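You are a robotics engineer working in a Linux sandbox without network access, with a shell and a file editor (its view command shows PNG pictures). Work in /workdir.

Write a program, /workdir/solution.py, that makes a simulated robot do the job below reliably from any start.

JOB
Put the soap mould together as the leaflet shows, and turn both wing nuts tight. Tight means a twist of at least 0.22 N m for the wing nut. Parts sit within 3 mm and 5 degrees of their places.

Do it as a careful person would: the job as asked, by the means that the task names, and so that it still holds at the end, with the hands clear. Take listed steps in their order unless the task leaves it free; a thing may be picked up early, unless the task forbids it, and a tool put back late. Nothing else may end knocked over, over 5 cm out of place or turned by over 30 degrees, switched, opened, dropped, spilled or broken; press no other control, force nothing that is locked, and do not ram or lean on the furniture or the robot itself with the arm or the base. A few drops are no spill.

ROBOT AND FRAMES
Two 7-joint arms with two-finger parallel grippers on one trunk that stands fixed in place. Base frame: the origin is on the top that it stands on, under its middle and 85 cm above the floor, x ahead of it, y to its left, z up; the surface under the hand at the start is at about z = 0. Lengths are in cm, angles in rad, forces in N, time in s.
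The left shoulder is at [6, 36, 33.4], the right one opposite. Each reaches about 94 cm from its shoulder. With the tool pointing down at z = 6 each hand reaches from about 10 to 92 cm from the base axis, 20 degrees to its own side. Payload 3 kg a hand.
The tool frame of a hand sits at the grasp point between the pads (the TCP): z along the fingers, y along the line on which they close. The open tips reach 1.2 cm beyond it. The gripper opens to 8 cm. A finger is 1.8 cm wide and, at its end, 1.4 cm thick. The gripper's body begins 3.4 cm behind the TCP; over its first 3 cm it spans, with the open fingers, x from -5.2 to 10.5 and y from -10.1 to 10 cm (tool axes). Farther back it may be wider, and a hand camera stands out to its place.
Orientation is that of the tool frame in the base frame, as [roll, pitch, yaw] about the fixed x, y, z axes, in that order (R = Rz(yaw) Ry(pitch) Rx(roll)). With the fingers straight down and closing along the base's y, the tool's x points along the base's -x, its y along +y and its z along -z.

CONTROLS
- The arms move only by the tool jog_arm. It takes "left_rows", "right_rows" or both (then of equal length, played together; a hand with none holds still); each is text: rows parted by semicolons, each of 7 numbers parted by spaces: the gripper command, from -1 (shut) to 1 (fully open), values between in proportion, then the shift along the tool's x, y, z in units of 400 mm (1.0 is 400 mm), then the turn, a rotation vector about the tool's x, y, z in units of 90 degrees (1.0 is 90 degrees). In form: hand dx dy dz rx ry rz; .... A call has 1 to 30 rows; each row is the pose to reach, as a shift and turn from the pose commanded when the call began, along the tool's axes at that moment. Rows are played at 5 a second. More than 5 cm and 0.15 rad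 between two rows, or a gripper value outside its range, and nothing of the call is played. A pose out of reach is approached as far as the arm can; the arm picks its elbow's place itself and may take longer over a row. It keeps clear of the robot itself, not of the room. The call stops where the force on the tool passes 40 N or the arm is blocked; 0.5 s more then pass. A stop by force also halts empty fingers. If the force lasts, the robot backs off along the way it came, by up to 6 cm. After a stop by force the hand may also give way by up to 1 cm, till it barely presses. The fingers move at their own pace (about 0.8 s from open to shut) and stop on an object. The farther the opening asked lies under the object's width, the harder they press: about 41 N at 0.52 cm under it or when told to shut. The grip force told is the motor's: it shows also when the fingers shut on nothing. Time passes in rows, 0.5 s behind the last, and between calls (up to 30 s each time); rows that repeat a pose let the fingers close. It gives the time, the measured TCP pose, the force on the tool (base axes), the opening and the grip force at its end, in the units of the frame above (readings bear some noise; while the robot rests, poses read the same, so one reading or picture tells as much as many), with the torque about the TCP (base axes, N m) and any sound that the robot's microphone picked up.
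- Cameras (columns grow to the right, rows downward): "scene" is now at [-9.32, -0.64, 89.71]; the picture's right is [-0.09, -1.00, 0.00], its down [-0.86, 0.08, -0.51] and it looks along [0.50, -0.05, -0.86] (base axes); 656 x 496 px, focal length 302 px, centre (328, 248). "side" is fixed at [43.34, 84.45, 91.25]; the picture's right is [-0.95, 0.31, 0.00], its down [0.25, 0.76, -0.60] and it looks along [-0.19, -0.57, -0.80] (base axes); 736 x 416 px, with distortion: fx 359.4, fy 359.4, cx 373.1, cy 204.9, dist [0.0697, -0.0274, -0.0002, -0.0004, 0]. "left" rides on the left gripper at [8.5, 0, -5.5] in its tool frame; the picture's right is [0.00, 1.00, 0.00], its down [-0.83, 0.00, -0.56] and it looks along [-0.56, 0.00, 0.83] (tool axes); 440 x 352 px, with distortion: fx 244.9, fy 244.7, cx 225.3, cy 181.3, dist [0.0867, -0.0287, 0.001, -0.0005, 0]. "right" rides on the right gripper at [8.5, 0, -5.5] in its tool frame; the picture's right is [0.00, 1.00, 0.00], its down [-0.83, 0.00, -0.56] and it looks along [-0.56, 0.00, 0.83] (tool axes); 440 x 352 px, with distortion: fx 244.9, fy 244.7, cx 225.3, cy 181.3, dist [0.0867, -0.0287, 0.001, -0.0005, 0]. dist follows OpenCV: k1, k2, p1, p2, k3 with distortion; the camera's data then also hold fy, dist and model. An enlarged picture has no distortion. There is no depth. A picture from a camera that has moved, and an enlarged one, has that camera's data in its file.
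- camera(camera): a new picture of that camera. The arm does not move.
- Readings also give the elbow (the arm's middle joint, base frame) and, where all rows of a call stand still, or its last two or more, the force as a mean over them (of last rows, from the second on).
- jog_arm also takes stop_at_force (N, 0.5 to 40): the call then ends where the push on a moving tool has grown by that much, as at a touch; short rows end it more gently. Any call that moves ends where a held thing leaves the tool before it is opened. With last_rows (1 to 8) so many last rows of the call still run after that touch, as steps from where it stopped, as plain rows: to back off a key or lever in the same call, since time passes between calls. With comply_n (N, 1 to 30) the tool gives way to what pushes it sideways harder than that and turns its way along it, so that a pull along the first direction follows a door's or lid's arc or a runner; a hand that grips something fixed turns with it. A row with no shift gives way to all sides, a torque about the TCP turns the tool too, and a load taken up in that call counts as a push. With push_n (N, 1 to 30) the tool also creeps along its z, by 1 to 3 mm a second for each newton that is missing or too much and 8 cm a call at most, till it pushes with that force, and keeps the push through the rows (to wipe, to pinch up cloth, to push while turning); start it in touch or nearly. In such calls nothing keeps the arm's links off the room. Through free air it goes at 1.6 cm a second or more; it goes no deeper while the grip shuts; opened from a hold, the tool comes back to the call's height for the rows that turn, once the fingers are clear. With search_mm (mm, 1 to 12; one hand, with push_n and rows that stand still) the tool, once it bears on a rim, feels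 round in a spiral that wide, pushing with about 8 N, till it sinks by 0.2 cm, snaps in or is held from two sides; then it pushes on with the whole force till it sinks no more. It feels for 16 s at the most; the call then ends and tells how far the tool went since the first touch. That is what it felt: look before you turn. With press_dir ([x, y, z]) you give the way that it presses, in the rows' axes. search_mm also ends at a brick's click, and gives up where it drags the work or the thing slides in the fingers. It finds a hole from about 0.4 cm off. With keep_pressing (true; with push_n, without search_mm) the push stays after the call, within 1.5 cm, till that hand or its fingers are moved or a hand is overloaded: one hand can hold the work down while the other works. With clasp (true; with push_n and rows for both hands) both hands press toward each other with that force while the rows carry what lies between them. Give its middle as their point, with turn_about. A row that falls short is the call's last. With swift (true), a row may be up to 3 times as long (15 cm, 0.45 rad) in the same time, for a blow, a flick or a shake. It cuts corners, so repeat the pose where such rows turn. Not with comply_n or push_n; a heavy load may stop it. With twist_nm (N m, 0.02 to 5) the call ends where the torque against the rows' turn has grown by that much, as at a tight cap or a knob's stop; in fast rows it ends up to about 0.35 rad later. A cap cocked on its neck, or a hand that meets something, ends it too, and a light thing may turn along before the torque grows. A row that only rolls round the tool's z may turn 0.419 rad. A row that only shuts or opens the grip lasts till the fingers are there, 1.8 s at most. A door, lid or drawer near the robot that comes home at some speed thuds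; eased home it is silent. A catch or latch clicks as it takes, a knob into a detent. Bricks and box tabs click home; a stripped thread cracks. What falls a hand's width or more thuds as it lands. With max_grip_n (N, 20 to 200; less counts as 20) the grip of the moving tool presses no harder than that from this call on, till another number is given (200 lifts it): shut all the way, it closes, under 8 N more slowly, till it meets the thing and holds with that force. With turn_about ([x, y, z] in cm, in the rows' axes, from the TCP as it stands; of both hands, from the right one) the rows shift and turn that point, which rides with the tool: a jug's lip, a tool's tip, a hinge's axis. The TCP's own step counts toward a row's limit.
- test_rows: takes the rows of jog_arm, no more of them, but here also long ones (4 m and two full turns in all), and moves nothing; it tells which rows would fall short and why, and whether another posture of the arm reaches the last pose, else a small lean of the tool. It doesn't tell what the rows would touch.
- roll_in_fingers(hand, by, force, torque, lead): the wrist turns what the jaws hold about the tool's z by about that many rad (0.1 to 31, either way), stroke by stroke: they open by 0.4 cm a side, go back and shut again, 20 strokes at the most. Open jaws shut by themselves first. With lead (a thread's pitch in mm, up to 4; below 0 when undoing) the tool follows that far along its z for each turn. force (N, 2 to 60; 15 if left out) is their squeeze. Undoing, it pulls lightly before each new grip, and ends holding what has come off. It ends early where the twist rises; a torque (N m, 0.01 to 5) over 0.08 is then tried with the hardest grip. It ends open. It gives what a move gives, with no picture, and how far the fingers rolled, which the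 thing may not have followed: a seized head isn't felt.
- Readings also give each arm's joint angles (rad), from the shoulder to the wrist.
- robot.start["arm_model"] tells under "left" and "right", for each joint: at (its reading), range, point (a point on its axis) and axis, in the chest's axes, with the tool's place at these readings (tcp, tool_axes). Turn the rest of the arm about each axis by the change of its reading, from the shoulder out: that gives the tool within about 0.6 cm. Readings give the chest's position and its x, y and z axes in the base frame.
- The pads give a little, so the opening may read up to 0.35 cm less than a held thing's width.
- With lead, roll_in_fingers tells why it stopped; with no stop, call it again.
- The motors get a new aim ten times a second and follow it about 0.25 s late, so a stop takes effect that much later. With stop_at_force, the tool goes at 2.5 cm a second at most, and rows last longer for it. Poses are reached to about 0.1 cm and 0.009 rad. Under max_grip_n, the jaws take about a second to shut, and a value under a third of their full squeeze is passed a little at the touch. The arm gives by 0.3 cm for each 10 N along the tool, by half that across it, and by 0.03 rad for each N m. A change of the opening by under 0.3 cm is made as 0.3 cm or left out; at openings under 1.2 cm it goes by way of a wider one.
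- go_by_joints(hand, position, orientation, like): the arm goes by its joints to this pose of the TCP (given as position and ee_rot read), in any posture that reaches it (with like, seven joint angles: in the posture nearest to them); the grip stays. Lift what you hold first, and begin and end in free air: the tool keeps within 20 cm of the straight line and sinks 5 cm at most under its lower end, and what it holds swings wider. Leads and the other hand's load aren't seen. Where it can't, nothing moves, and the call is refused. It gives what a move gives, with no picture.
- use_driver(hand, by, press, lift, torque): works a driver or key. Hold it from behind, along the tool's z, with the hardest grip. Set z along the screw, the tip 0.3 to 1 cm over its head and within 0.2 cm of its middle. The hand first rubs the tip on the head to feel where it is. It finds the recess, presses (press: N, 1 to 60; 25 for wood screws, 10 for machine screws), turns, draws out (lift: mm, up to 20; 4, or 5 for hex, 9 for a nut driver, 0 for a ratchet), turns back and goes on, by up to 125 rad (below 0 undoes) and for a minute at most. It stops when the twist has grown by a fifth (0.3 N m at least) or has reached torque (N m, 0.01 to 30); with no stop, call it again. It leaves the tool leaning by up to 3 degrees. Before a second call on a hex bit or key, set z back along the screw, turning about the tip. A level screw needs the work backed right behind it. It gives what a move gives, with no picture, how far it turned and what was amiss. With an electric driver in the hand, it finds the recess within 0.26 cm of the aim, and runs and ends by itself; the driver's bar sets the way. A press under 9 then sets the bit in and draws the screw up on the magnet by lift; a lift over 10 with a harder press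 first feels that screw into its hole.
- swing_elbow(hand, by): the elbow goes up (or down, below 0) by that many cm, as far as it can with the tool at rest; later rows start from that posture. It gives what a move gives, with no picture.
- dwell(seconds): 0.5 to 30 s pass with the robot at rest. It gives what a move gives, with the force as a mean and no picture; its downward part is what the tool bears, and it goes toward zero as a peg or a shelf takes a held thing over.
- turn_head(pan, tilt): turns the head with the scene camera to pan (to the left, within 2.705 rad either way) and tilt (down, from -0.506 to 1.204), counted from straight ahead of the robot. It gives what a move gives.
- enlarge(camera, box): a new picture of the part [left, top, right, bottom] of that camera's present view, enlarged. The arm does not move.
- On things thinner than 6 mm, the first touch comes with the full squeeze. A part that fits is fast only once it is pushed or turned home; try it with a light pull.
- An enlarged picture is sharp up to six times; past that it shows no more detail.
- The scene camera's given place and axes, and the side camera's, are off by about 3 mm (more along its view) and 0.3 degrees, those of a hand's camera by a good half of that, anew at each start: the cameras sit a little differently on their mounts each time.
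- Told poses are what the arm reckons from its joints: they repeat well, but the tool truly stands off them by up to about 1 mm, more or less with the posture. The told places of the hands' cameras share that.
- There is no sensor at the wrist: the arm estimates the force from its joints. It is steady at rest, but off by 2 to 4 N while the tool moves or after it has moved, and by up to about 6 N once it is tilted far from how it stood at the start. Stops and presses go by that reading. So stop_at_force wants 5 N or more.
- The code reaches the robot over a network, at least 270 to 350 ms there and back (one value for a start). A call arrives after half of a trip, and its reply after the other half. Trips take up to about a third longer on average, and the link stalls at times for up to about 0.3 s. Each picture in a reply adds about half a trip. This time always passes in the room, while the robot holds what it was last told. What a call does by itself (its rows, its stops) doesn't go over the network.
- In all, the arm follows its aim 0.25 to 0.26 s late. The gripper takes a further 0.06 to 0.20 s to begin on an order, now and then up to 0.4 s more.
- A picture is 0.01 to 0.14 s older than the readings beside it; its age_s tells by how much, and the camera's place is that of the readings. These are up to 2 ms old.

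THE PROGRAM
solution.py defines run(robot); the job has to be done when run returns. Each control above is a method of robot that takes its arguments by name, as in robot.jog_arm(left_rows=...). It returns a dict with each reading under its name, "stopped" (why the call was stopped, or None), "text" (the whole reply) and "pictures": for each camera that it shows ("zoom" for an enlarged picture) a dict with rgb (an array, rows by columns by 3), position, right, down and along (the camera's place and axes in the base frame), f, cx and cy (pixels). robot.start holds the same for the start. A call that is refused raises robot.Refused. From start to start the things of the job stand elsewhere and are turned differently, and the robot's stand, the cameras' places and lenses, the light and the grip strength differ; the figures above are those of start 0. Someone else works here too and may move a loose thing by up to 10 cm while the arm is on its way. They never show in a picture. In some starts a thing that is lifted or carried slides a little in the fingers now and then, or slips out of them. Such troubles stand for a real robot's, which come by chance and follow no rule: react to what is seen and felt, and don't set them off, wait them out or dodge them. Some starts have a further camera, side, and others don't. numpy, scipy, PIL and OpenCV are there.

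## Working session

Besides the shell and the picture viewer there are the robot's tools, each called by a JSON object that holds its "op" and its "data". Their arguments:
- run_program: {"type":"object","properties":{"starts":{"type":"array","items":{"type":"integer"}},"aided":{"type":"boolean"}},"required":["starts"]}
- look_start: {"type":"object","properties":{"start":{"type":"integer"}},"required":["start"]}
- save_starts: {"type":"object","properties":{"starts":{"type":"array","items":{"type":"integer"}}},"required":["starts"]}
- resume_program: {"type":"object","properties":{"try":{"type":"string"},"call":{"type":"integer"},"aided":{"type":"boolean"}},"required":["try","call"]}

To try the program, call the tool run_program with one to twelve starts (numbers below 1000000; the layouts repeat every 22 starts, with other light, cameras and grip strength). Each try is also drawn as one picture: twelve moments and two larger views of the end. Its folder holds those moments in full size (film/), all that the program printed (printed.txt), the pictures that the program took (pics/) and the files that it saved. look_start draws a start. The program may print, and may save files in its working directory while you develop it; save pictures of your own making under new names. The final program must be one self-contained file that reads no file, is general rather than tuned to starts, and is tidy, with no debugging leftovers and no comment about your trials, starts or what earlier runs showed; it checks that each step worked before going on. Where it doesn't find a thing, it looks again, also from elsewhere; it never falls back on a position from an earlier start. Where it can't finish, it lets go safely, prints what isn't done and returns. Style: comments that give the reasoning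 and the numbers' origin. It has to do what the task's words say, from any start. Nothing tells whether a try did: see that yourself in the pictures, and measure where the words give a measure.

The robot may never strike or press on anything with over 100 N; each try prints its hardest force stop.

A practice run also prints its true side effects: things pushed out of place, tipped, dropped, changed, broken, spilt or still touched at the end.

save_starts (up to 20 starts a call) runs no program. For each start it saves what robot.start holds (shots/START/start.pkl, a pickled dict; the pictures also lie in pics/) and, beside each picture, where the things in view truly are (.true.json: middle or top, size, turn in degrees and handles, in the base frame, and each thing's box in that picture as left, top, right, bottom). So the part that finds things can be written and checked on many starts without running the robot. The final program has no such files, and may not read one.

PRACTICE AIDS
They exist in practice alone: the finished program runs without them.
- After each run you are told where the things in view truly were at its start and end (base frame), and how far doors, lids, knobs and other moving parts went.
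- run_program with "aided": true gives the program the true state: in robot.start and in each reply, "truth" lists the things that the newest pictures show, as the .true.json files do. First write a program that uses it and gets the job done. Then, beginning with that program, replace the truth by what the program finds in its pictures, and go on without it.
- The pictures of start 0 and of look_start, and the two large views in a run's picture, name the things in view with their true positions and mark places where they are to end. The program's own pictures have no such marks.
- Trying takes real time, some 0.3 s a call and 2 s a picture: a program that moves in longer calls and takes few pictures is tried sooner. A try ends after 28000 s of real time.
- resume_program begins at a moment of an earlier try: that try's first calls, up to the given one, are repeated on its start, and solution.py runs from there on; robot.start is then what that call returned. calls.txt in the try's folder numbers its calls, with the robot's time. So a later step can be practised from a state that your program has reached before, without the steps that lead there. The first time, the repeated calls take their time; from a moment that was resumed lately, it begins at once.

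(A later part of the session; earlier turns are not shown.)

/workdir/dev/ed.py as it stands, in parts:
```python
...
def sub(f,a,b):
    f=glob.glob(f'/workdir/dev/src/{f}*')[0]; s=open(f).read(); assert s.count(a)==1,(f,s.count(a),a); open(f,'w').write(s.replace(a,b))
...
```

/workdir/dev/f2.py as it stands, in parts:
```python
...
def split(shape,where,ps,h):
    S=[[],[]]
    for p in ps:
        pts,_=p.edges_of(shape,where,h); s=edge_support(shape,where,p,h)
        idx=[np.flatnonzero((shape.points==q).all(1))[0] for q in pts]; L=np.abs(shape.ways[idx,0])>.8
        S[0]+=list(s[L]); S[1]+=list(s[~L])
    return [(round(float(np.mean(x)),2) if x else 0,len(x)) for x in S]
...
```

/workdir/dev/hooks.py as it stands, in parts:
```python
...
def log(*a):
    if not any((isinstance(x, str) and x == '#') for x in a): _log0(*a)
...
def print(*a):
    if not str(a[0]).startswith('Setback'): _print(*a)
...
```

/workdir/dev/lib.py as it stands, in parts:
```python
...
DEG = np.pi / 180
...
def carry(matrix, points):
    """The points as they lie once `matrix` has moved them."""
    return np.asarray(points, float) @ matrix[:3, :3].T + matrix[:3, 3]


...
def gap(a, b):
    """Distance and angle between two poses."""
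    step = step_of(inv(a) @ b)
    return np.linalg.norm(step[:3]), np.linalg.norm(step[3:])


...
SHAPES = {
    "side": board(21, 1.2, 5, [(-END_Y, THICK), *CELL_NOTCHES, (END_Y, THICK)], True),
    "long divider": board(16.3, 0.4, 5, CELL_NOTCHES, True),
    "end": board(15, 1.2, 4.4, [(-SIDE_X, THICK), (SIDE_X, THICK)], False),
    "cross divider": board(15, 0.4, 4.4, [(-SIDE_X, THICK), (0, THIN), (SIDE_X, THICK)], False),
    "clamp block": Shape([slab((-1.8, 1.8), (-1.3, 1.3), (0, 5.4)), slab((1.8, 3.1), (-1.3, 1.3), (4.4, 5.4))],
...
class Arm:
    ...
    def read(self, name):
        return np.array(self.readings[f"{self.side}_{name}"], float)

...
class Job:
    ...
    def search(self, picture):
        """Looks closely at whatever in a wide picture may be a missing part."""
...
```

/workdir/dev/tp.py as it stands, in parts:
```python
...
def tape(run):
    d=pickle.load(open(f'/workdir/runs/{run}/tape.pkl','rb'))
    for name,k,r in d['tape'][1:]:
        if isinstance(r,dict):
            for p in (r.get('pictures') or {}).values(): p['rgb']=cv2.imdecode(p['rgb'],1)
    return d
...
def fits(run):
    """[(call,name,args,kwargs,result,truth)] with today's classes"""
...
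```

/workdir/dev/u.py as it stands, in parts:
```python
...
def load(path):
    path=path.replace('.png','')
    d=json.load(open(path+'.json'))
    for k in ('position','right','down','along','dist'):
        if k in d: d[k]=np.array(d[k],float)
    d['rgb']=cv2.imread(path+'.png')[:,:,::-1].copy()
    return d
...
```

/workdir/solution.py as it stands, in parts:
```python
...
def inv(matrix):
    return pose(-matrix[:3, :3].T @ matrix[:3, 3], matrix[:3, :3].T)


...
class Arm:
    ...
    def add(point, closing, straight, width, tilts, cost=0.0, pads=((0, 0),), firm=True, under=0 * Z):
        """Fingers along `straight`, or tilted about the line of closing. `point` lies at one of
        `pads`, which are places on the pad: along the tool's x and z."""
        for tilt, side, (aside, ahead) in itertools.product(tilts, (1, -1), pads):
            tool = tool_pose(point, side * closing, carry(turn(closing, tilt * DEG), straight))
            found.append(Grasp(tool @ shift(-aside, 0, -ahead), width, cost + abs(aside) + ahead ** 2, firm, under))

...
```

{"op": "resume_program", "data": {"try": "066_start233", "call": 520}}

```text
start 233: the program ran to its end; ended at 1354 s after 160 calls; force stops 0; side effects: none; picture: runs/068_start233/film.png
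truly, at the start (base frame, cm): mould side middle [33.3, 18.8, 3.7], turned 0.0 degrees; mould side middle [33.3, 11.0, 3.7], turned 0.0 degrees; long divider middle [33.3, 14.9, 3.7], turned 0.0 degrees; mould end middle [35.3, -23.7, 3.4], turned 0.0 degrees; mould end middle [18.8, -26.8, 3.0], turned -6.0 degrees; cross divider middle [35.3, -29.9, 3.4], turned 0.0 degrees; cross divider middle [35.3, -32.6, 3.4], turned 0.0 degrees; cross divider middle [35.3, -35.3, 3.4], turned 0.0 degrees; clamp block middle [23.1, 3.2, 3.6], turned -90.0 degrees; clamp block middle [23.1, -4.8, 3.6], turned -90.0 degrees; wing nut middle [22.1, -19.9, 1.7], turned -158.0 degrees; wing nut middle [25.0, -33.7, 1.7], turned 96.0 degrees; sprayer pump handle middle [63.0, -3.0, 24.1], slid to 0.0 (shut 0.0, open 9.0); stain spray trigger middle [50.3, 10.3, 18.3], turned to -0.0 degrees (shut 0.0, open 18.0); shutter crank middle [70.1, -33.0, 38.4], turned to 0.0 degrees (shut 0.0, open 360.0); stain spray middle [53.5, 10.8, 11.8], turned -170.0 degrees
truly, at the end (base frame, cm): mould side middle [30.9, -6.9, 4.6], turned -90.0 degrees; mould side middle [42.5, -6.9, 4.6], turned -90.0 degrees; long divider middle [36.7, -6.9, 4.6], turned 90.0 degrees; mould end middle [36.7, 1.9, 4.9], turned 0.0 degrees; mould end middle [36.7, -15.7, 4.9], turned 0.0 degrees; cross divider middle [36.7, -6.9, 4.9], turned 0.0 degrees; cross divider middle [36.7, -2.8, 4.9], turned 0.0 degrees; cross divider middle [36.7, -11.2, 4.9], turned 0.0 degrees; clamp block middle [36.6, -17.7, 5.4], turned -90.0 degrees; clamp block middle [36.8, 3.8, 5.4], turned 90.0 degrees; wing nut middle [36.7, -18.3, 9.1], turned -85.0 degrees; wing nut middle [36.8, 4.5, 9.1], turned -3.0 degrees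; hand-crank washer lid middle [52.8, 95.0, 24.0], turned to -0.0 degrees (shut 0.0, open 100.0); water pitcher middle [28.6, 69.0, 8.5], turned -125.0 degrees; detergent pump middle [64.0, 68.0, 22.9], slid to -0.0 (shut 0.0, open 1.3); grater drum middle [38.0, -48.0, 13.5], turned to 0.0 degrees (shut 0.0, open 360.0)
truly, parts that move: sprayer pump handle slides from 0 (shut) to 90 (open) mm: 0 at the start, 0 to 0 on the way, 0 at the end; stain spray trigger turns from 0 (shut) to 18 (open) degrees: -0 at the start, -0 to -0 on the way, -0 at the end; shutter crank turns from 0 (shut) to 360 (open) degrees: 0 at the start, 0 to 0 on the way, 0 at the end; soap flaker crank turns from 0 (shut) to 360 (open) degrees: 0 at the start, 0 to 0 on the way, 0 at the end; grater drum turns from 0 (shut) to 360 (open) degrees: 0 at the start, 0 to 0 on the way, 0 at the end; flake drawer slides from 0 (shut) to 80 (open) mm: 0 at the start, 0 to 0 on the way, 0 at the end; hand-crank washer lid turns from 0 (shut) to 100 (open) degrees: -0 at the start, -0 to -0 on the way, -0 at the end; washer crank turns from 0 (shut) to 360 (open) degrees: -0 at the start, -0 to -0 on the way, -0 at the end
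The mould is together and both wing nuts are tight.
calls 680 t 1353.6 cpu 36 MB 341
```

```bash
cd /workdir; P="STATE wing|drag [lr]|SETBACK|recognise ->|take [lr]|set_down|plan_|REFUSED|push_n|stop_at" W=230 dev/lg 068_start233 | head -40
cat > /tmp/t.py <<'E'
import glob,re,numpy as np,collections
S=collections.defaultdict(list)
for f in sorted(glob.glob('/workdir/runs/066*/log.txt')):
    L=open(f).read().split('\n'); on=False
    for l in L:
        if re.search(r'check_seat $',l): on=True; cur=[]
        m=re.search(r'fit_pose -> ([a-z ]+) ([\d.]+) .* moved \[([^\]]*)\]',l)
        if on and m: cur.append((float(m.group(2)),m.group(1),l.split('] r')[0].split('[')[1],l.split('r[')[1].split(']')[0]))
        if on and ('check_seat ->' in l or 'SETBACK' in l):
            on=False; b=max(cur); S[b[1]].append(f"{b[0]:.2f}/z{b[2].split()[2]}/{','.join(b[3].split()[:2])}"+('!' if 'SETBACK' in l else ''))
for k,v in S.items(): print(k,*v)
E
python /tmp/t.py; grep -h SETBACK runs/066*/log.txt | sed 's/.*SETBACK//' | sort | uniq -c
```

```text
 522 0.0 fit_next STATE nut [ 0. -11.45 8.7 ]
 522 0.0 plan_detour -> NONE 13.7s
 522 0.0 plan_drag -> c-0.3 0.9s
 522 0.0 drag left nut c-0.3 at[-0.54 2.58 0.84] w0.00 tilt 50->50 from [-19.34 -21.98 0.83] r[ 90. 16. -15.] to [-24.35 -13.32 0.83] r[ 90. 16. -15.]
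 525 1050.6 recover SETBACK the nut is no longer where it was
 531 1057.5 recognise -> 0.14 [-15.58 -23.38 1.33] r[102.6 -12. -92.1] 0.9s
 531 1057.5 fit_next STATE nut [ 0. -11.45 8.7 ]
 535 1065.2 recognise -> 0.14 [ -1.04 -11.4 13.08] r[152.3 68.1 24.9] 0.9s
 544 1078.7 recognise -> 0.71 [-21.27 -17.31 0.73] r[ 92.2 -15. 125.1] 0.9s
 544 1078.7 plan_detour -> c11.8 4.3s
 544 1078.7 take left nut c11.8 at[0.2 0.7 1.58] w4.05 tilt -20->50 from [-21.28 -17.33 0.83] r[ 90. -16. 125.7] to [-22.82 -8.69 0.3 ] r[ 19.3 -5.4 -14.9]
 549 1094.8 . jog l [ 16.73 -23.21 4.04] F [-2.7 -0.1 0.6] M [ 0.14 -0.43 0.12] w 4.8 {'stop_at_force': 8} 
 550 1096.7 . jog l [ 16.72 -23.22 2.08] F [0.8 0.9 2.2] M [ 0.07 -0.19 0.1 ] w 4.8 {'stop_at_force': 8} 
 551 1099.5 . jog l [ 16.76 -23.19 1.44] F [-3.2 1.5 4.9] M [ 0.18 -0.43 0.15] w 4.81 {'stop_at_force': 14} 
 553 1102.8 set_down [-22.82 -8.69 0.3 ] r[ 19.3 -5.4 -14.9]
 554 1105.1 recover SETBACK the left arm was stopped on its way: stopped (left hand): the held thing left the tool; the commanded pose is now the measured one
 560 1114.1 recognise -> 0.64 [-23.01 -15.61 0.75] r[ 89.1 -17.2 168.5] 0.8s
 560 1114.1 fit_next STATE nut [ 0. -11.45 8.7 ]
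 560 1114.1 plan_detour -> c11.0 4.3s
 560 1114.1 take left nut c11.0 at[0.21 0.73 1.98] w4.05 tilt 40->-30 from [-23.03 -15.6 0.83] r[ 90. -16. 168.2] to [-12.65 -21. 1.2 ] r[ 19.3 -5.4 -74.9]
 564 1127.2 . jog l [ 14.12 -20.38 4.07] F [-0.4 -0.4 3. ] M [ 0.22 -0.45 0.07] w 4.8 {'stop_at_force': 8} 
 565 1129.0 . jog l [ 14.09 -20.42 2.19] F [-0.3 0.6 1.9] M [ 0.03 -0.5 0.11] w 4.8 {'stop_at_force': 8} 
 566 1131.9 . jog l [ 14.05 -20.4 1.49] F [-1. 1.5 7.3] M [ 0.16 -0.43 0.03] w 4.8 {'stop_at_force': 14} 
 568 1134.8 set_down [-12.65 -21. 1.2 ] r[ 19.3 -5.4 -74.9]
 574 1148.3 . jog l [ 24.3 -27.73 3.23] F [0.6 0.7 3.9] M [ 0.16 -0.28 0.39] w 3.82 {'stop_at_force': 5} stopped in row 5 (left hand): TOUCH; the c 
 581 1157.3 recognise -> 0.67 [-12.4 -21.09 0.89] r[ 1.5 -0.5 -68.4] 0.8s
 581 1157.3 fit_next STATE nut [ 0. -11.45 8.7 ]
 581 1157.3 take left nut c0.3 at[0. 0. 1.95] w4.10 tilt 0->0 from [-12.4 -21.09 0.93] r[ 0. 0. -68.4] to [ 0. -11.45 8.7 ] r[ 0. 0. -30.]
 585 1164.4 . jog l [ 24.23 -27.83 5.36] F [-0.6 0.7 1.5] M [ 0.19 -0.36 0.06] w 4.82 {'stop_at_force': 8} 
 586 1166.3 . jog l [ 24.22 -27.77 3.44] F [ 0.4 -0.7 -0.4] M [ 0.21 -0.08 0.08] w 4.82 {'stop_at_force': 8} 
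 587 1168.5 . jog l [ 24.19 -27.88 2.87] F [ 0.5 1.2 -0.5] M [-0.11 -0.08 -0.02] w 4.82 {'stop_at_force': 8} 
 598 1183.6 . jog l [ 36.63 -18.27 10.59] F [-2.2 -0.5 5.1] M [ 0.18 -0.22 0.1 ] w 4.03 {'stop_at_force': 8} 
 601 1187.9 tighten STATE nut
 606 1197.7 . jog l [ 36.68 -18.35 10.14] F [ 0.1 0.4 -0.3] M [ 0.09 -0.12 0.16] w 5.43 {'stop_at_force': 8} 
side 0.75/z2.04/-0.6,-0.4 0.69/z1.98/1.3,0.1 0.75/z2.05/-0.8,-0.4 0.70/z1.99/-1.6,-0.1 0.75/z2.02/-0.8,-0.3 0.69/z1.98/1.6,0.2 0.79/z1.98/-1.,-0.1 0.70/z2./0.8,0.2 0.78/z2./-0.8,-0.1 0.70/z1.99/0.5,0.1 0.76/z2./-1.,-0.2 0.69/z1.97/1.4,0.1
long divider 0.75/z2.1/0.3,0.3 0.75/z2.04/0.6,-0.2 0.75/z2.07/0.9,0.4 0.80/z2.14/0.3,0.5 0.75/z2.23/5.3,1.3! 0.77/z2.15/0.3,0.4 0.77/z2.08/0.4,0.4
end 0.69/z2.87/-0.3,1. 0.72/z2.93/0.6,-1.7 0.75/z2.85/0.5,0.8 0.75/z2.77/0.2,-0.8 0.69/z3./-0.5,2.3 0.84/z2.68/0.,-0.2 0.75/z2.87/-0.2,0.6 0.81/z2.92/0.3,1.1 0.72/z2.87/-0.2,1. 0.79/z2.84/0.4,1. 0.71/z2.84/-0.3,1. 0.75/z2.91/0.3,1.8
cross divider 0.83/z2.71/0.1,-0.1 0.84/z2.73/0.2,-0.4 0.80/z2.68/0.3,0.2 0.84/z2.7/0.2,-0.2 0.83/z2.72/0.3,-0.1 0.85/z2.7/-0.,-0. 0.84/z2.69/0.2,0. 0.85/z2.7/0.3,-0.1 0.88/z2.67/-0.2,0.3 0.80/z2.73/-0.,-0.2 0.79/z2.73/0.,0.2 0.81/z2.79/-0.4,-0.1 0.83/z2.82/0.4,0.9 0.86/z2.73/-0.2,-0.1 0.82/z2.73/-0.1,-0.2 0.77/z2.82/0.3,0.1 0.80/z2.71/0.2,0.1 0.82/z2.68/-0.1,-0.
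clamp block 0.78/z2.68/0.6,0. 0.62/z2.71/0.5,0.4 0.71/z2.77/-0.1,-0.1 0.73/z2.67/-0.2,0.3 0.76/z2.72/0.4,-0.1 0.66/z2.7/0.,0.3 0.75/z2.74/-0.4,-0.2 0.73/z2.76/0.2,0.2 0.79/z2.73/0.3,0.1 0.83/z2.71/0.1,0.1 0.75/z2.68/0.4,0. 0.71/z2.75/1.2,-0.1
wing nut 0.76/z8.74/0.3,0. 0.66/z8.73/-0.2,-0.5 0.80/z8.75/-1.,0.2 0.79/z8.75/-0.8,-0.2 0.73/z8.65/0.1,-0.3 0.80/z8.73/0.8,-0.3 0.72/z8.83/-1.4,-0.8 0.71/z8.71/-0.9,0.1 0.69/z8.64/1.4,-0.2 0.73/z8.76/1.5,0. 0.68/z8.78/-1.2,-0.7
      3  no hand gets at the wing nut
      1  the clamp block is not in the fingers
      2  the cross divider is not in the fingers
      1  the cross divider was not found by the fingers
      5  the left arm was stopped on its way: stopped (left hand): the held thing left the tool; the commanded pose is now the measured one
      1  the left hand is held up on its way down
      1  the long divider does not stand in its seat
      1  the long divider is not in the fingers
      1  the right arm has no clear way
      1  the wing nut is no longer where it was
      1  the wing nut is not in the fingers
```

```bash
cd /workdir; cat > /tmp/t.py <<'E'
from tp import *
import glob,re
for f in sorted(glob.glob('/workdir/runs/066*/tape.pkl')):
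    run=f.split('/')[-2]; L=open(f.replace('tape.pkl','log.txt')).read().split('\n')
    ns={int(l.split()[0]) for l in L if 'check_seat ->' in l or 'does not stand' in l}
    try: F=fits(run)
    except Exception as e: print(run,e); continue
    d=pickle.load(open(f,'rb')); frame=pickle.loads(d['states'][min(d['states'])])['frame']
    for n in sorted(ns):
        fs=[x for x in F if x.n==n and x.name=='fit_pose']
        mould=[x for x in fs if isinstance(x.f[2][0]['SHAPE'],tuple)]; ps=[x for x in fs if x not in mould]
        kind=ps[0].f[2][0]['SHAPE']
        if kind not in('end','long divider'): continue
        fr=max((x.f[4] for x in mould),key=lambda r:r[1])[0]; tgt=ps[0].f[2][1]; sh=SHAPES[kind]; s=''
        for x in ps:
            w,sup=x.f[4]; s+=f' | {sup:.2f} off {np.linalg.norm(carry(w-tgt,sh.middle)):.2f} ang {gap(w,tgt)[1]/DEG:.1f} raised {carry(w-tgt,sh.corners)[:,2].max():.2f}'
        print(run[-3:],n,kind[:4],s)
E
dev/py /tmp/t.py
```

```text
232 110 long  | 0.75 off 0.11 ang 0.4 raised 0.06 | 0.74 off 0.14 ang 0.6 raised 0.15 | 0.34 off 0.34 ang 2.6 raised 0.62
232 137 end  | 0.68 off 0.06 ang 0.4 raised -0.00 | 0.67 off 0.13 ang 1.0 raised 0.20 | 0.69 off 0.15 ang 1.1 raised 0.23
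232 159 end  | 0.71 off 0.02 ang 0.3 raised 0.02 | 0.70 off 0.25 ang 1.0 raised 0.25 | 0.72 off 0.16 ang 1.9 raised 0.35
233 113 long  | 0.75 off 0.08 ang 0.8 raised 0.01 | 0.46 off 0.22 ang 2.2 raised 0.42 | 0.38 off 0.35 ang 3.5 raised 0.66
233 138 end  | 0.73 off 0.05 ang 0.4 raised 0.02 | 0.73 off 0.08 ang 0.7 raised 0.14 | 0.75 off 0.14 ang 1.1 raised 0.23
233 159 end  | 0.75 off 0.09 ang 0.6 raised 0.03 | 0.74 off 0.10 ang 1.3 raised 0.21 | 0.61 off 0.19 ang 1.7 raised 0.29
234 107 long  | 0.75 off 0.07 ang 0.9 raised 0.08 | 0.43 off 0.30 ang 2.0 raised 0.47 | 0.44 off 0.26 ang 3.0 raised 0.52
234 132 end  | 0.69 off 0.08 ang 0.3 raised -0.02 | 0.67 off 0.13 ang 1.0 raised 0.18 | 0.69 off 0.28 ang 2.7 raised 0.50
234 153 end  | 0.84 off 0.06 ang 0.3 raised -0.01 | 0.81 off 0.11 ang 0.8 raised 0.17 | 0.78 off 0.18 ang 1.1 raised 0.25
235 107 long  | 0.79 off 0.05 ang 0.8 raised 0.10 | 0.80 off 0.11 ang 0.5 raised 0.18 | 0.79 off 0.15 ang 1.1 raised 0.27
235 133 end  | 0.74 off 0.03 ang 0.5 raised 0.05 | 0.75 off 0.16 ang 1.2 raised 0.20 | 0.75 off 0.17 ang 1.3 raised 0.23
235 154 end  | 0.80 off 0.10 ang 0.6 raised 0.02 | 0.81 off 0.13 ang 1.3 raised 0.22 | 0.81 off 0.14 ang 1.5 raised 0.24
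236 122 long  | 0.40 off 0.20 ang 2.8 raised -0.09 | 0.38 off 0.23 ang 2.7 raised 0.36 | 0.75 off 0.21 ang 5.6 raised 0.33
236 147 long  | 0.76 off 0.08 ang 1.0 raised 0.05 | 0.77 off 0.10 ang 0.5 raised 0.10 | 0.44 off 0.22 ang 3.2 raised 0.54
236 173 end  | 0.70 off 0.03 ang 0.1 raised -0.02 | 0.72 off 0.12 ang 1.2 raised 0.23 | 0.69 off 0.16 ang 1.2 raised 0.26
236 195 end  | 0.79 off 0.08 ang 0.3 raised -0.06 | 0.79 off 0.06 ang 0.9 raised 0.16 | 0.76 off 0.16 ang 0.6 raised 0.15
237 109 long  | 0.77 off 0.06 ang 0.6 raised 0.04 | 0.77 off 0.10 ang 0.6 raised 0.13 | 0.43 off 0.25 ang 3.1 raised 0.57
237 134 end  | 0.71 off 0.07 ang 0.0 raised -0.04 | 0.71 off 0.10 ang 1.3 raised 0.23 | 0.70 off 0.18 ang 1.9 raised 0.36
237 156 end  | 0.74 off 0.13 ang 1.6 raised 0.14 | 0.74 off 0.14 ang 2.3 raised 0.34 | 0.75 off 0.14 ang 2.5 raised 0.36
```

```bash
cd /workdir && grep -n "def check_seat" -A70 dev/src/70_hands.py
```

```text
240:def check_seat(arm, part, target):
241-    """Looks whether the part, let go, stands in its seat."""
242-    bench, guesses = arm.bench, [target]
243-    if part.is_board:
244-        # Only a look from the side tells whether it is all the way down or has one end raised.
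245-        go_look(arm, part.middle, part.shape.size / 2, edgewise(part))
246-        guesses += [target @ shift(0.3 * way, 0, 0.3) @ turn(Y, -0.6 * way / part.shape.size) for way in (1, -1)]
247-    picture = snap(arm, np.r_[carry(target, part.shape.corners), around(part.middle, 6)])
248-    part.pose = target
249-    frame = see_mould(bench, picture)
250-    fits = [fit_pose(part.shape, frame @ inv(bench.frame) @ guess, [picture],
251-                     (0.1, 0.1, 0.1, 0.05, 0.05, 0.05), bench.hiders((part,)), 0.25) for guess in guesses]
252-    where, support = max(fits, key=lambda fit: fit[1])
253-    part.pose = bench.frame @ inv(frame) @ where
254-    if support < 0.35 or not in_place(part, target):
255-        raise Lost(part, "does not stand in its seat")
256-    part.pose, part.seat = target, inv(bench.frame) @ target
257-
258-
259-# ----------------------------------------------------------------------------
260-# Tightening
261-# ----------------------------------------------------------------------------
262-
263-# The fingers work as a spanner: 2.2 cm apart and across the wings, they meet them after 43 degrees.
264-# Squeezed between the pads instead, the wings' tips would cam out before the nut is tight.
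265-SPANNER, CLEAR_OF_WINGS, PLAY = 2.2, 5.4, 43 * DEG
266-TWIST = 0.7  # N m: the 0.22 asked for, the 0.3 by which the arm's reading may be off, and some to spare
267-
268-
269-def spin(arm, angle, stride=0.4, **options):
270-    """Turns the hand about its fingers, clockwise from above. Returns why it stopped, if it did."""
271-    start, count = arm.aim, int(np.ceil(abs(angle) / stride))
272-    stopped = arm.play([start @ turn(Z, angle * k / count) for k in (*range(1, count + 1), count)], **options)
273-    if stopped:
274-        arm.aim = start @ turn(Z, yaw_of(inv(start) @ arm.pose))
275-    return stopped
276-
277-
278-def tighten(arms, nut):
279-    """Runs a nut down its stud by half turns, and pulls it tight."""
280-    bench = arms[0].bench
281-
282-    def across(where):
283-        """The hand over the stud, its pads level with the wings all the way down."""
284-        return from_above((*where[:2, 3], bench.frame[2, 3] + BLOCK_TOP + 2.1), yaw_of(where))
285-
286-    options = [(arm.approach(tool)[1] + 3 * (arm is not arms[0]), arm, tool)
287-               for arm in arms for tool in (across(nut.pose), across(nut.pose) @ turn(Z, np.pi))]
288-    _, arm, tool = min(options, key=lambda option: option[0])
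289-    arm.other.park()
290-    arm.grip(CLEAR_OF_WINGS)
291-    arm.hover(tool, 3)
292-    stud = see_stud(arm, nut)
293-    # Each stroke ends at the same roll of the wrist, so that the strokes lie mid-way between its stops.
294-    end = (np.pi + PLAY) / 2
295-    spin(arm, (arm.roll + yaw_of(tool) - yaw_of(across(nut.pose)) + end) % np.pi - end - arm.roll)
296-    if steer(arm, pose(across(stud)[:3, 3], arm.pose[:3, :3]), stride=0.5, stop_at_force=8):
297-        raise Setback("the fingers do not get down beside the wing nut")
298-    # 6 mm of thread at a pitch of 1 mm are 12 half turns; some strokes are shorter.
299-    for _ in range(20):
300-        arm.grip(SPANNER)
301-        holds = "torque" in str(spin(arm, end - arm.roll, twist_nm=TWIST))
302-        if holds:
303-            # Ease off, and feel slowly that it is the nut that holds against the hand.
304-            spin(arm, -0.5)
305-            holds = "torque" in str(spin(arm, 1.1, stride=0.05, twist_nm=TWIST))
306-        wings = arm.aim @ turn(Z, -PLAY)
307-        nut.pose = pose(nut.pose[:3, 3]) @ turn(Z, yaw_of(wings))
308-        spin(arm, -0.5)
309-        arm.grip(CLEAR_OF_WINGS)
310-        if holds:
```

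```bash
cd /workdir && grep -n "def look_at_hold" -A70 dev/src/*.py | cut -d- -f3- | head -120; cat dev/build.sh; cat dev/ed.py
```

```text
dev/src/70_hands.py:55:def look_at_hold(arm, picture):
    """Measures how the part lies in the fingers.

    One view can hardly tell a shift along the part from one toward the camera, so a slide counts
    only where it explains the picture clearly better than a firm hold does.
    """
    part = arm.held
    fits = [fit_pose(part.shape, arm.pose @ arm.hold, [picture], (slide, 0.05, slide, 0.003, swing, 0.01),
                     [], reach, arm.pose[:3, :3])
            for slide, swing, reach in ((0.04, 0.01, 0.15), (0.3, 0.08, 0.3), (0.6, 0.2, 0.8))]
    where, support = fits[np.argmax([support - 0.04 * k for k, (_, support) in enumerate(fits)])]
    if support < 0.35:
        raise Setback(f"the {part.kind} does not lie in the fingers as it should")
    arm.hold, part.pose = inv(arm.pose) @ where, where


def reach_for(plan, opening):
    """Brings the hand over a part and looks where exactly that is."""
    arm, part = plan.arm, plan.part
    arm.other.park()
    arm.grip(opening)
    arm.hover(part.pose @ plan.grasp.tool, 5)
    picture = snap(arm, np.r_[carry(part.pose, part.shape.corners), around(part.middle, 3.5)])
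    where, support = fit_pose(part.shape, part.pose, [picture], (0.2, 0.2, 0.02, 0.01, 0.01, 0.05),
                              arm.bench.hiders((part,)), 0.35)
    if support < 0.4 or gap(where, part.pose)[1] > 10 * DEG:
        raise Lost(part, "is no longer where it was")
    part.pose = where
    part.visited.append(where)


def touch_down(arm, goal, beyond, force):
    """Down to a tool pose and so far beyond it, the last 6 mm slowly; returns whether the fingers met something."""
    if arm.line(lifted(goal, 2.5), stride=0.5, stop_at_force=8):
        raise Setback(f"the {arm.side} hand is held up on its way down")
    return (steer(arm, lifted(goal, 0.6), stride=0.5, stop_at_force=8)
            or steer(arm, lifted(goal, -beyond), stride=0.1, stop_at_force=force))


def take(plan):
    """Takes the part and lifts it clear."""
    arm, part, grasp = plan.arm, plan.part, plan.grasp
    reach_for(plan, opening_for(grasp.width))
    # A lying nut gets away from fingers that are even 1 mm off the floor, so there they bear on it with some 6 N.
    goal, (beyond, force) = part.pose @ grasp.tool, (0, 8) if grasp.firm else (0.25, 14)
    if touch_down(arm, goal, beyond, force) and gap(goal, arm.pose)[0] > 0.3:
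        raise Lost(part, "was not found by the fingers")
    close_on(arm, part, grasp)
    arm.line(arm.above(arm.aim, 2), stride=1.5)
    check_grip(arm)


def drag(plan):
    """Draws a part along the floor under the fingers' tips, which are shut or have a nut's hub wedged between them."""
    arm, part, width = plan.arm, plan.part, plan.grasp.width
    move = (plan.target - part.pose)[:3, 3]
    level, opening = move * (1, 1, 0), opening_for(width) if width else 0
    reach_for(plan, opening)
    touched = touch_down(arm, part.pose @ plan.grasp.tool, 0.4 if width else 1, 8)
    if width:
        arm.grip(1.35)  # shut any further, the pads would ride up over the hub
    elif not touched:
        raise Lost(part, "was not found by the fingers")
    start, count = arm.pose, round(np.linalg.norm(level) / 0.4)
    arm.play([pose(level * k / count) @ arm.aim for k in range(count + 1)],
             push_n=7, press_dir=(-start[2, :3]).tolist(), stop_at_force=20)
    went = (arm.pose - start)[:3, 3]
    arm.grip(opening)
    arm.line(arm.above(arm.aim, 5), stride=2)
    if went[2] < move[2] - 0.7:
        raise Lost(part, "got away from under the fingers")
#!/bin/bash
# build.sh [extra file appended]
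cd /workdir; cat dev/src/*.py > dev/lib.py; cat dev/lib.py $@ > solution.py
import glob
def sub(f,a,b):
    f=glob.glob(f'/workdir/dev/src/{f}*')[0]; s=open(f).read(); assert s.count(a)==1,(f,s.count(a),a); open(f,'w').write(s.replace(a,b))
def cut(f,a,b,new):
    """replace from the start of a up to the start of b (None: end of file)"""
    f=glob.glob(f'/workdir/dev/src/{f}*')[0]; s=open(f).read(); assert s.count(a)==1,(f,s.count(a),a); i=s.index(a); j=len(s) if b is None else s.index(b,i); open(f,'w').write(s[:i]+new+s[j:])
```

```bash
cd /workdir && ls -t /tmp/*.py dev/*.py | head; cat dev/tp.py; grep -n "def in_place" -A16 dev/src/*.py; ls runs/*/tape.pkl | tail -20
```

```text
dev/lib.py
/tmp/t.py
dev/x_drag.py
dev/r4.py
/tmp/edit.py
dev/r3.py
dev/r2.py
dev/r1.py
/tmp/drift.py
dev/g20.py
from ds import *
def tape(run):
    d=pickle.load(open(f'/workdir/runs/{run}/tape.pkl','rb'))
    for name,k,r in d['tape'][1:]:
        if isinstance(r,dict):
            for p in (r.get('pictures') or {}).values(): p['rgb']=cv2.imdecode(p['rgb'],1)
    return d
class Refused(Exception): pass
class End(BaseException): pass
class Replay:
    Refused=Refused
    def __init__(s,d): s.t=d['tape']; s.start=s.t[0][2]; s.i=0
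    def __getattr__(s,name):
        def call(**k):
            s.i+=1
            if s.i>=len(s.t) or s.t[s.i][0]!=name: raise End(f'{s.i} {name} {k}')
            r=s.t[s.i][2]
            if isinstance(r,str): raise Refused(r)
            return r
        return call
def job_at(run,call):
    """a Job with the state saved at that call and the readings of then"""
    d=tape(run); job=Job(Replay(d)); s=pickle.loads(d['states'][call]); n=d['resume'][0] if d['resume'] else 0
    for i,(name,k,r) in enumerate(d['tape'][1:]):
        if n>=call: break
        if isinstance(r,dict):
            n+=1; job.left.robot.i=i+1
            if name not in('enlarge','camera','test_rows'): job.left.readings.update(r)
    job.bench.frame=s['frame']
    for q in s['parts']:
        p=Part(q['kind'],q['pose']); p.__dict__.update(q); job.bench.parts.append(p)
    for a in job.arms: a.__dict__.update(s['arms'][a.side])
    return job
import os,lib
def fits(run):
    """[(call,name,args,kwargs,result,truth)] with today's classes"""
    d=pickle.load(open(f'/workdir/runs/{run}/tape.pkl','rb')); cache={}
    def back(x):
        if isinstance(x,dict):
            if 'PIC' in x:
                p=Picture.__new__(Picture); p.__dict__.update(x['v']); p.fingers=[(CUBE,f) for f in p.fingers]
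                if x['PIC'] not in cache: cache[x['PIC']]=cv2.imdecode(d['pics'][x['PIC']],1).astype(np.float32)
                p.rgb=cache[x['PIC']]; return p
            if 'SHAPE' in x: n=x['SHAPE']; return assembly(n) if isinstance(n,tuple) else SHAPES.get(n) or getattr(lib,n)
            if 'BENCH' in x:
                b=Bench(); b.frame,b.stand,ps=x['BENCH']
                for q in ps: p=Part(q['kind'],q['pose']); p.__dict__.update(q); b.parts.append(p)
                return b
        return [back(y) for y in x] if isinstance(x,list) else x
    class F:
        def __init__(s,f): s.n,s.name,s.f,s.truth=f[0],f[1],f,f[5]
        a=property(lambda s: back(s.f[2])); k=property(lambda s:{n:back(v) for n,v in s.f[3].items()}); r=property(lambda s: back(s.f[4]))
    return [F(f) for f in d['fits']]
def overlay(p,items,k=1.5):
    k=k if p.size[0]<500 else k/2
    im=cv2.resize(bgr(p),None,fx=k,fy=k,interpolation=cv2.INTER_CUBIC)
    for j,(shape,where,h) in enumerate(items):
        pts,ac=p.edges_of(shape,where,h); s=edge_support(shape,where,p,h)
        for (u,v),g in zip((p.project(carry(where,pts))+.5)*k-.5,s):
            cv2.circle(im,(int(round(u*16)),int(round(v*16))),14,[(0,255,0),(255,255,0)][j%2] if g>.2 else (0,0,255),-1,cv2.LINE_AA,4)
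    return im
dev/src/70_hands.py:230:def in_place(part, target):
dev/src/70_hands.py-231-    """Whether a part is within the job's 3 mm and 5 degrees of its place. A nut may have gone on down its thread."""
dev/src/70_hands.py-232-    off, angle = part.middle - carry(target, part.shape.middle), gap(part.pose, target)[1]
dev/src/70_hands.py-233-    if part.kind == "wing nut":
dev/src/70_hands.py-234-        return np.linalg.norm([*off[:2], max(off[2], 0)]) < 0.3 and angle < 20 * DEG
dev/src/70_hands.py-235-    # A board with one end on the rim of its groove, 6 mm up, may be as near as that, and yet topple.
dev/src/70_hands.py-236-    raised = carry(part.pose - target, part.shape.corners)[:, 2].max()
dev/src/70_hands.py-237-    return np.linalg.norm(off) < 0.3 and angle < 4.5 * DEG and raised < 0.4
dev/src/70_hands.py-238-
dev/src/70_hands.py-239-
dev/src/70_hands.py-240-def check_seat(arm, part, target):
dev/src/70_hands.py-241-    """Looks whether the part, let go, stands in its seat."""
dev/src/70_hands.py-242-    bench, guesses = arm.bench, [target]
dev/src/70_hands.py-243-    if part.is_board:
dev/src/70_hands.py-244-        # Only a look from the side tells whether it is all the way down or has one end raised.
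dev/src/70_hands.py-245-        go_look(arm, part.middle, part.shape.size / 2, edgewise(part))
dev/src/70_hands.py-246-        guesses += [target @ shift(0.3 * way, 0, 0.3) @ turn(Y, -0.6 * way / part.shape.size) for way in (1, -1)]
runs/053_start181/tape.pkl
runs/057_start14/tape.pkl
runs/057_start197/tape.pkl
runs/057_start3/tape.pkl
runs/057_start30/tape.pkl
runs/059_start205/tape.pkl
runs/059_start206/tape.pkl
runs/059_start209/tape.pkl
runs/059_start210/tape.pkl
runs/062_start225/tape.pkl
runs/063_start225/tape.pkl
runs/065_start155/tape.pkl
runs/066_start232/tape.pkl
runs/066_start233/tape.pkl
runs/066_start234/tape.pkl
runs/066_start235/tape.pkl
runs/066_start236/tape.pkl
runs/066_start237/tape.pkl
runs/067_start233/tape.pkl
runs/068_start233/tape.pkl
```

```bash
cd /workdir && cat /tmp/t.py; dev/py /tmp/t.py 2>&1 | tail -80
```

```text
from tp import *
import glob,re
for f in sorted(glob.glob('/workdir/runs/066*/tape.pkl')):
    run=f.split('/')[-2]; L=open(f.replace('tape.pkl','log.txt')).read().split('\n')
    ns={int(l.split()[0]) for l in L if 'check_seat ->' in l or 'does not stand' in l}
    try: F=fits(run)
    except Exception as e: print(run,e); continue
    d=pickle.load(open(f,'rb')); frame=pickle.loads(d['states'][min(d['states'])])['frame']
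    for n in sorted(ns):
        fs=[x for x in F if x.n==n and x.name=='fit_pose']
        mould=[x for x in fs if isinstance(x.f[2][0]['SHAPE'],tuple)]; ps=[x for x in fs if x not in mould]
        kind=ps[0].f[2][0]['SHAPE']
        if kind not in('end','long divider'): continue
        fr=max((x.f[4] for x in mould),key=lambda r:r[1])[0]; tgt=ps[0].f[2][1]; sh=SHAPES[kind]; s=''
        for x in ps:
            w,sup=x.f[4]; s+=f' | {sup:.2f} off {np.linalg.norm(carry(w-tgt,sh.middle)):.2f} ang {gap(w,tgt)[1]/DEG:.1f} raised {carry(w-tgt,sh.corners)[:,2].max():.2f}'
        print(run[-3:],n,kind[:4],s)
232 110 long  | 0.75 off 0.11 ang 0.4 raised 0.06 | 0.74 off 0.14 ang 0.6 raised 0.15 | 0.34 off 0.34 ang 2.6 raised 0.62
232 137 end  | 0.68 off 0.06 ang 0.4 raised -0.00 | 0.67 off 0.13 ang 1.0 raised 0.20 | 0.69 off 0.15 ang 1.1 raised 0.23
232 159 end  | 0.71 off 0.02 ang 0.3 raised 0.02 | 0.70 off 0.25 ang 1.0 raised 0.25 | 0.72 off 0.16 ang 1.9 raised 0.35
233 113 long  | 0.75 off 0.08 ang 0.8 raised 0.01 | 0.46 off 0.22 ang 2.2 raised 0.42 | 0.38 off 0.35 ang 3.5 raised 0.66
233 138 end  | 0.73 off 0.05 ang 0.4 raised 0.02 | 0.73 off 0.08 ang 0.7 raised 0.14 | 0.75 off 0.14 ang 1.1 raised 0.23
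233 159 end  | 0.75 off 0.09 ang 0.6 raised 0.03 | 0.74 off 0.10 ang 1.3 raised 0.21 | 0.61 off 0.19 ang 1.7 raised 0.29
234 107 long  | 0.75 off 0.07 ang 0.9 raised 0.08 | 0.43 off 0.30 ang 2.0 raised 0.47 | 0.44 off 0.26 ang 3.0 raised 0.52
234 132 end  | 0.69 off 0.08 ang 0.3 raised -0.02 | 0.67 off 0.13 ang 1.0 raised 0.18 | 0.69 off 0.28 ang 2.7 raised 0.50
234 153 end  | 0.84 off 0.06 ang 0.3 raised -0.01 | 0.81 off 0.11 ang 0.8 raised 0.17 | 0.78 off 0.18 ang 1.1 raised 0.25
235 107 long  | 0.79 off 0.05 ang 0.8 raised 0.10 | 0.80 off 0.11 ang 0.5 raised 0.18 | 0.79 off 0.15 ang 1.1 raised 0.27
235 133 end  | 0.74 off 0.03 ang 0.5 raised 0.05 | 0.75 off 0.16 ang 1.2 raised 0.20 | 0.75 off 0.17 ang 1.3 raised 0.23
235 154 end  | 0.80 off 0.10 ang 0.6 raised 0.02 | 0.81 off 0.13 ang 1.3 raised 0.22 | 0.81 off 0.14 ang 1.5 raised 0.24
236 122 long  | 0.40 off 0.20 ang 2.8 raised -0.09 | 0.38 off 0.23 ang 2.7 raised 0.36 | 0.75 off 0.21 ang 5.6 raised 0.33
236 147 long  | 0.76 off 0.08 ang 1.0 raised 0.05 | 0.77 off 0.10 ang 0.5 raised 0.10 | 0.44 off 0.22 ang 3.2 raised 0.54
236 173 end  | 0.70 off 0.03 ang 0.1 raised -0.02 | 0.72 off 0.12 ang 1.2 raised 0.23 | 0.69 off 0.16 ang 1.2 raised 0.26
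236 195 end  | 0.79 off 0.08 ang 0.3 raised -0.06 | 0.79 off 0.06 ang 0.9 raised 0.16 | 0.76 off 0.16 ang 0.6 raised 0.15
237 109 long  | 0.77 off 0.06 ang 0.6 raised 0.04 | 0.77 off 0.10 ang 0.6 raised 0.13 | 0.43 off 0.25 ang 3.1 raised 0.57
237 134 end  | 0.71 off 0.07 ang 0.0 raised -0.04 | 0.71 off 0.10 ang 1.3 raised 0.23 | 0.70 off 0.18 ang 1.9 raised 0.36
237 156 end  | 0.74 off 0.13 ang 1.6 raised 0.14 | 0.74 off 0.14 ang 2.3 raised 0.34 | 0.75 off 0.14 ang 2.5 raised 0.36
```

```bash
cd /workdir && cat > /tmp/edit.py <<'E'
from ed import *
sub('70','''    where, support = max(fits, key=lambda fit: fit[1])
    part.pose = bench.frame @ inv(frame) @ where
''','''    # A raised end counts only where it explains the picture clearly better.
    where, support = fits[np.argmax([support - 0.06 * (k > 0) for k, (_, support) in enumerate(fits)])]
    part.pose = bench.frame @ inv(frame) @ where
''')
E
PYTHONPATH=dev:$PYTHONPATH python /tmp/edit.py && dev/build.sh && awk 'length>120' dev/src/*.py; python -m pyflakes solution.py 2>&1 | head; wc -l solution.py; python - <<'E'
import ast,re
s=open('/workdir/solution.py').read(); t=ast.parse(s)
names=set()
for n in ast.walk(t):
    if isinstance(n,(ast.FunctionDef,ast.ClassDef)): names.add(n.name)
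    if isinstance(n,ast.Name) and isinstance(n.ctx,ast.Store): names.add(n.id)
    if isinstance(n,ast.alias): names.add(n.asname or n.name)
for n in sorted(names):
    if len(re.findall(r'\b'+re.escape(n)+r'\b',s))<2: print('unused',n)
E
cp solution.py dev/solution_069.py
```

```text
python3.13: No module named pyflakes
2383 solution.py
```

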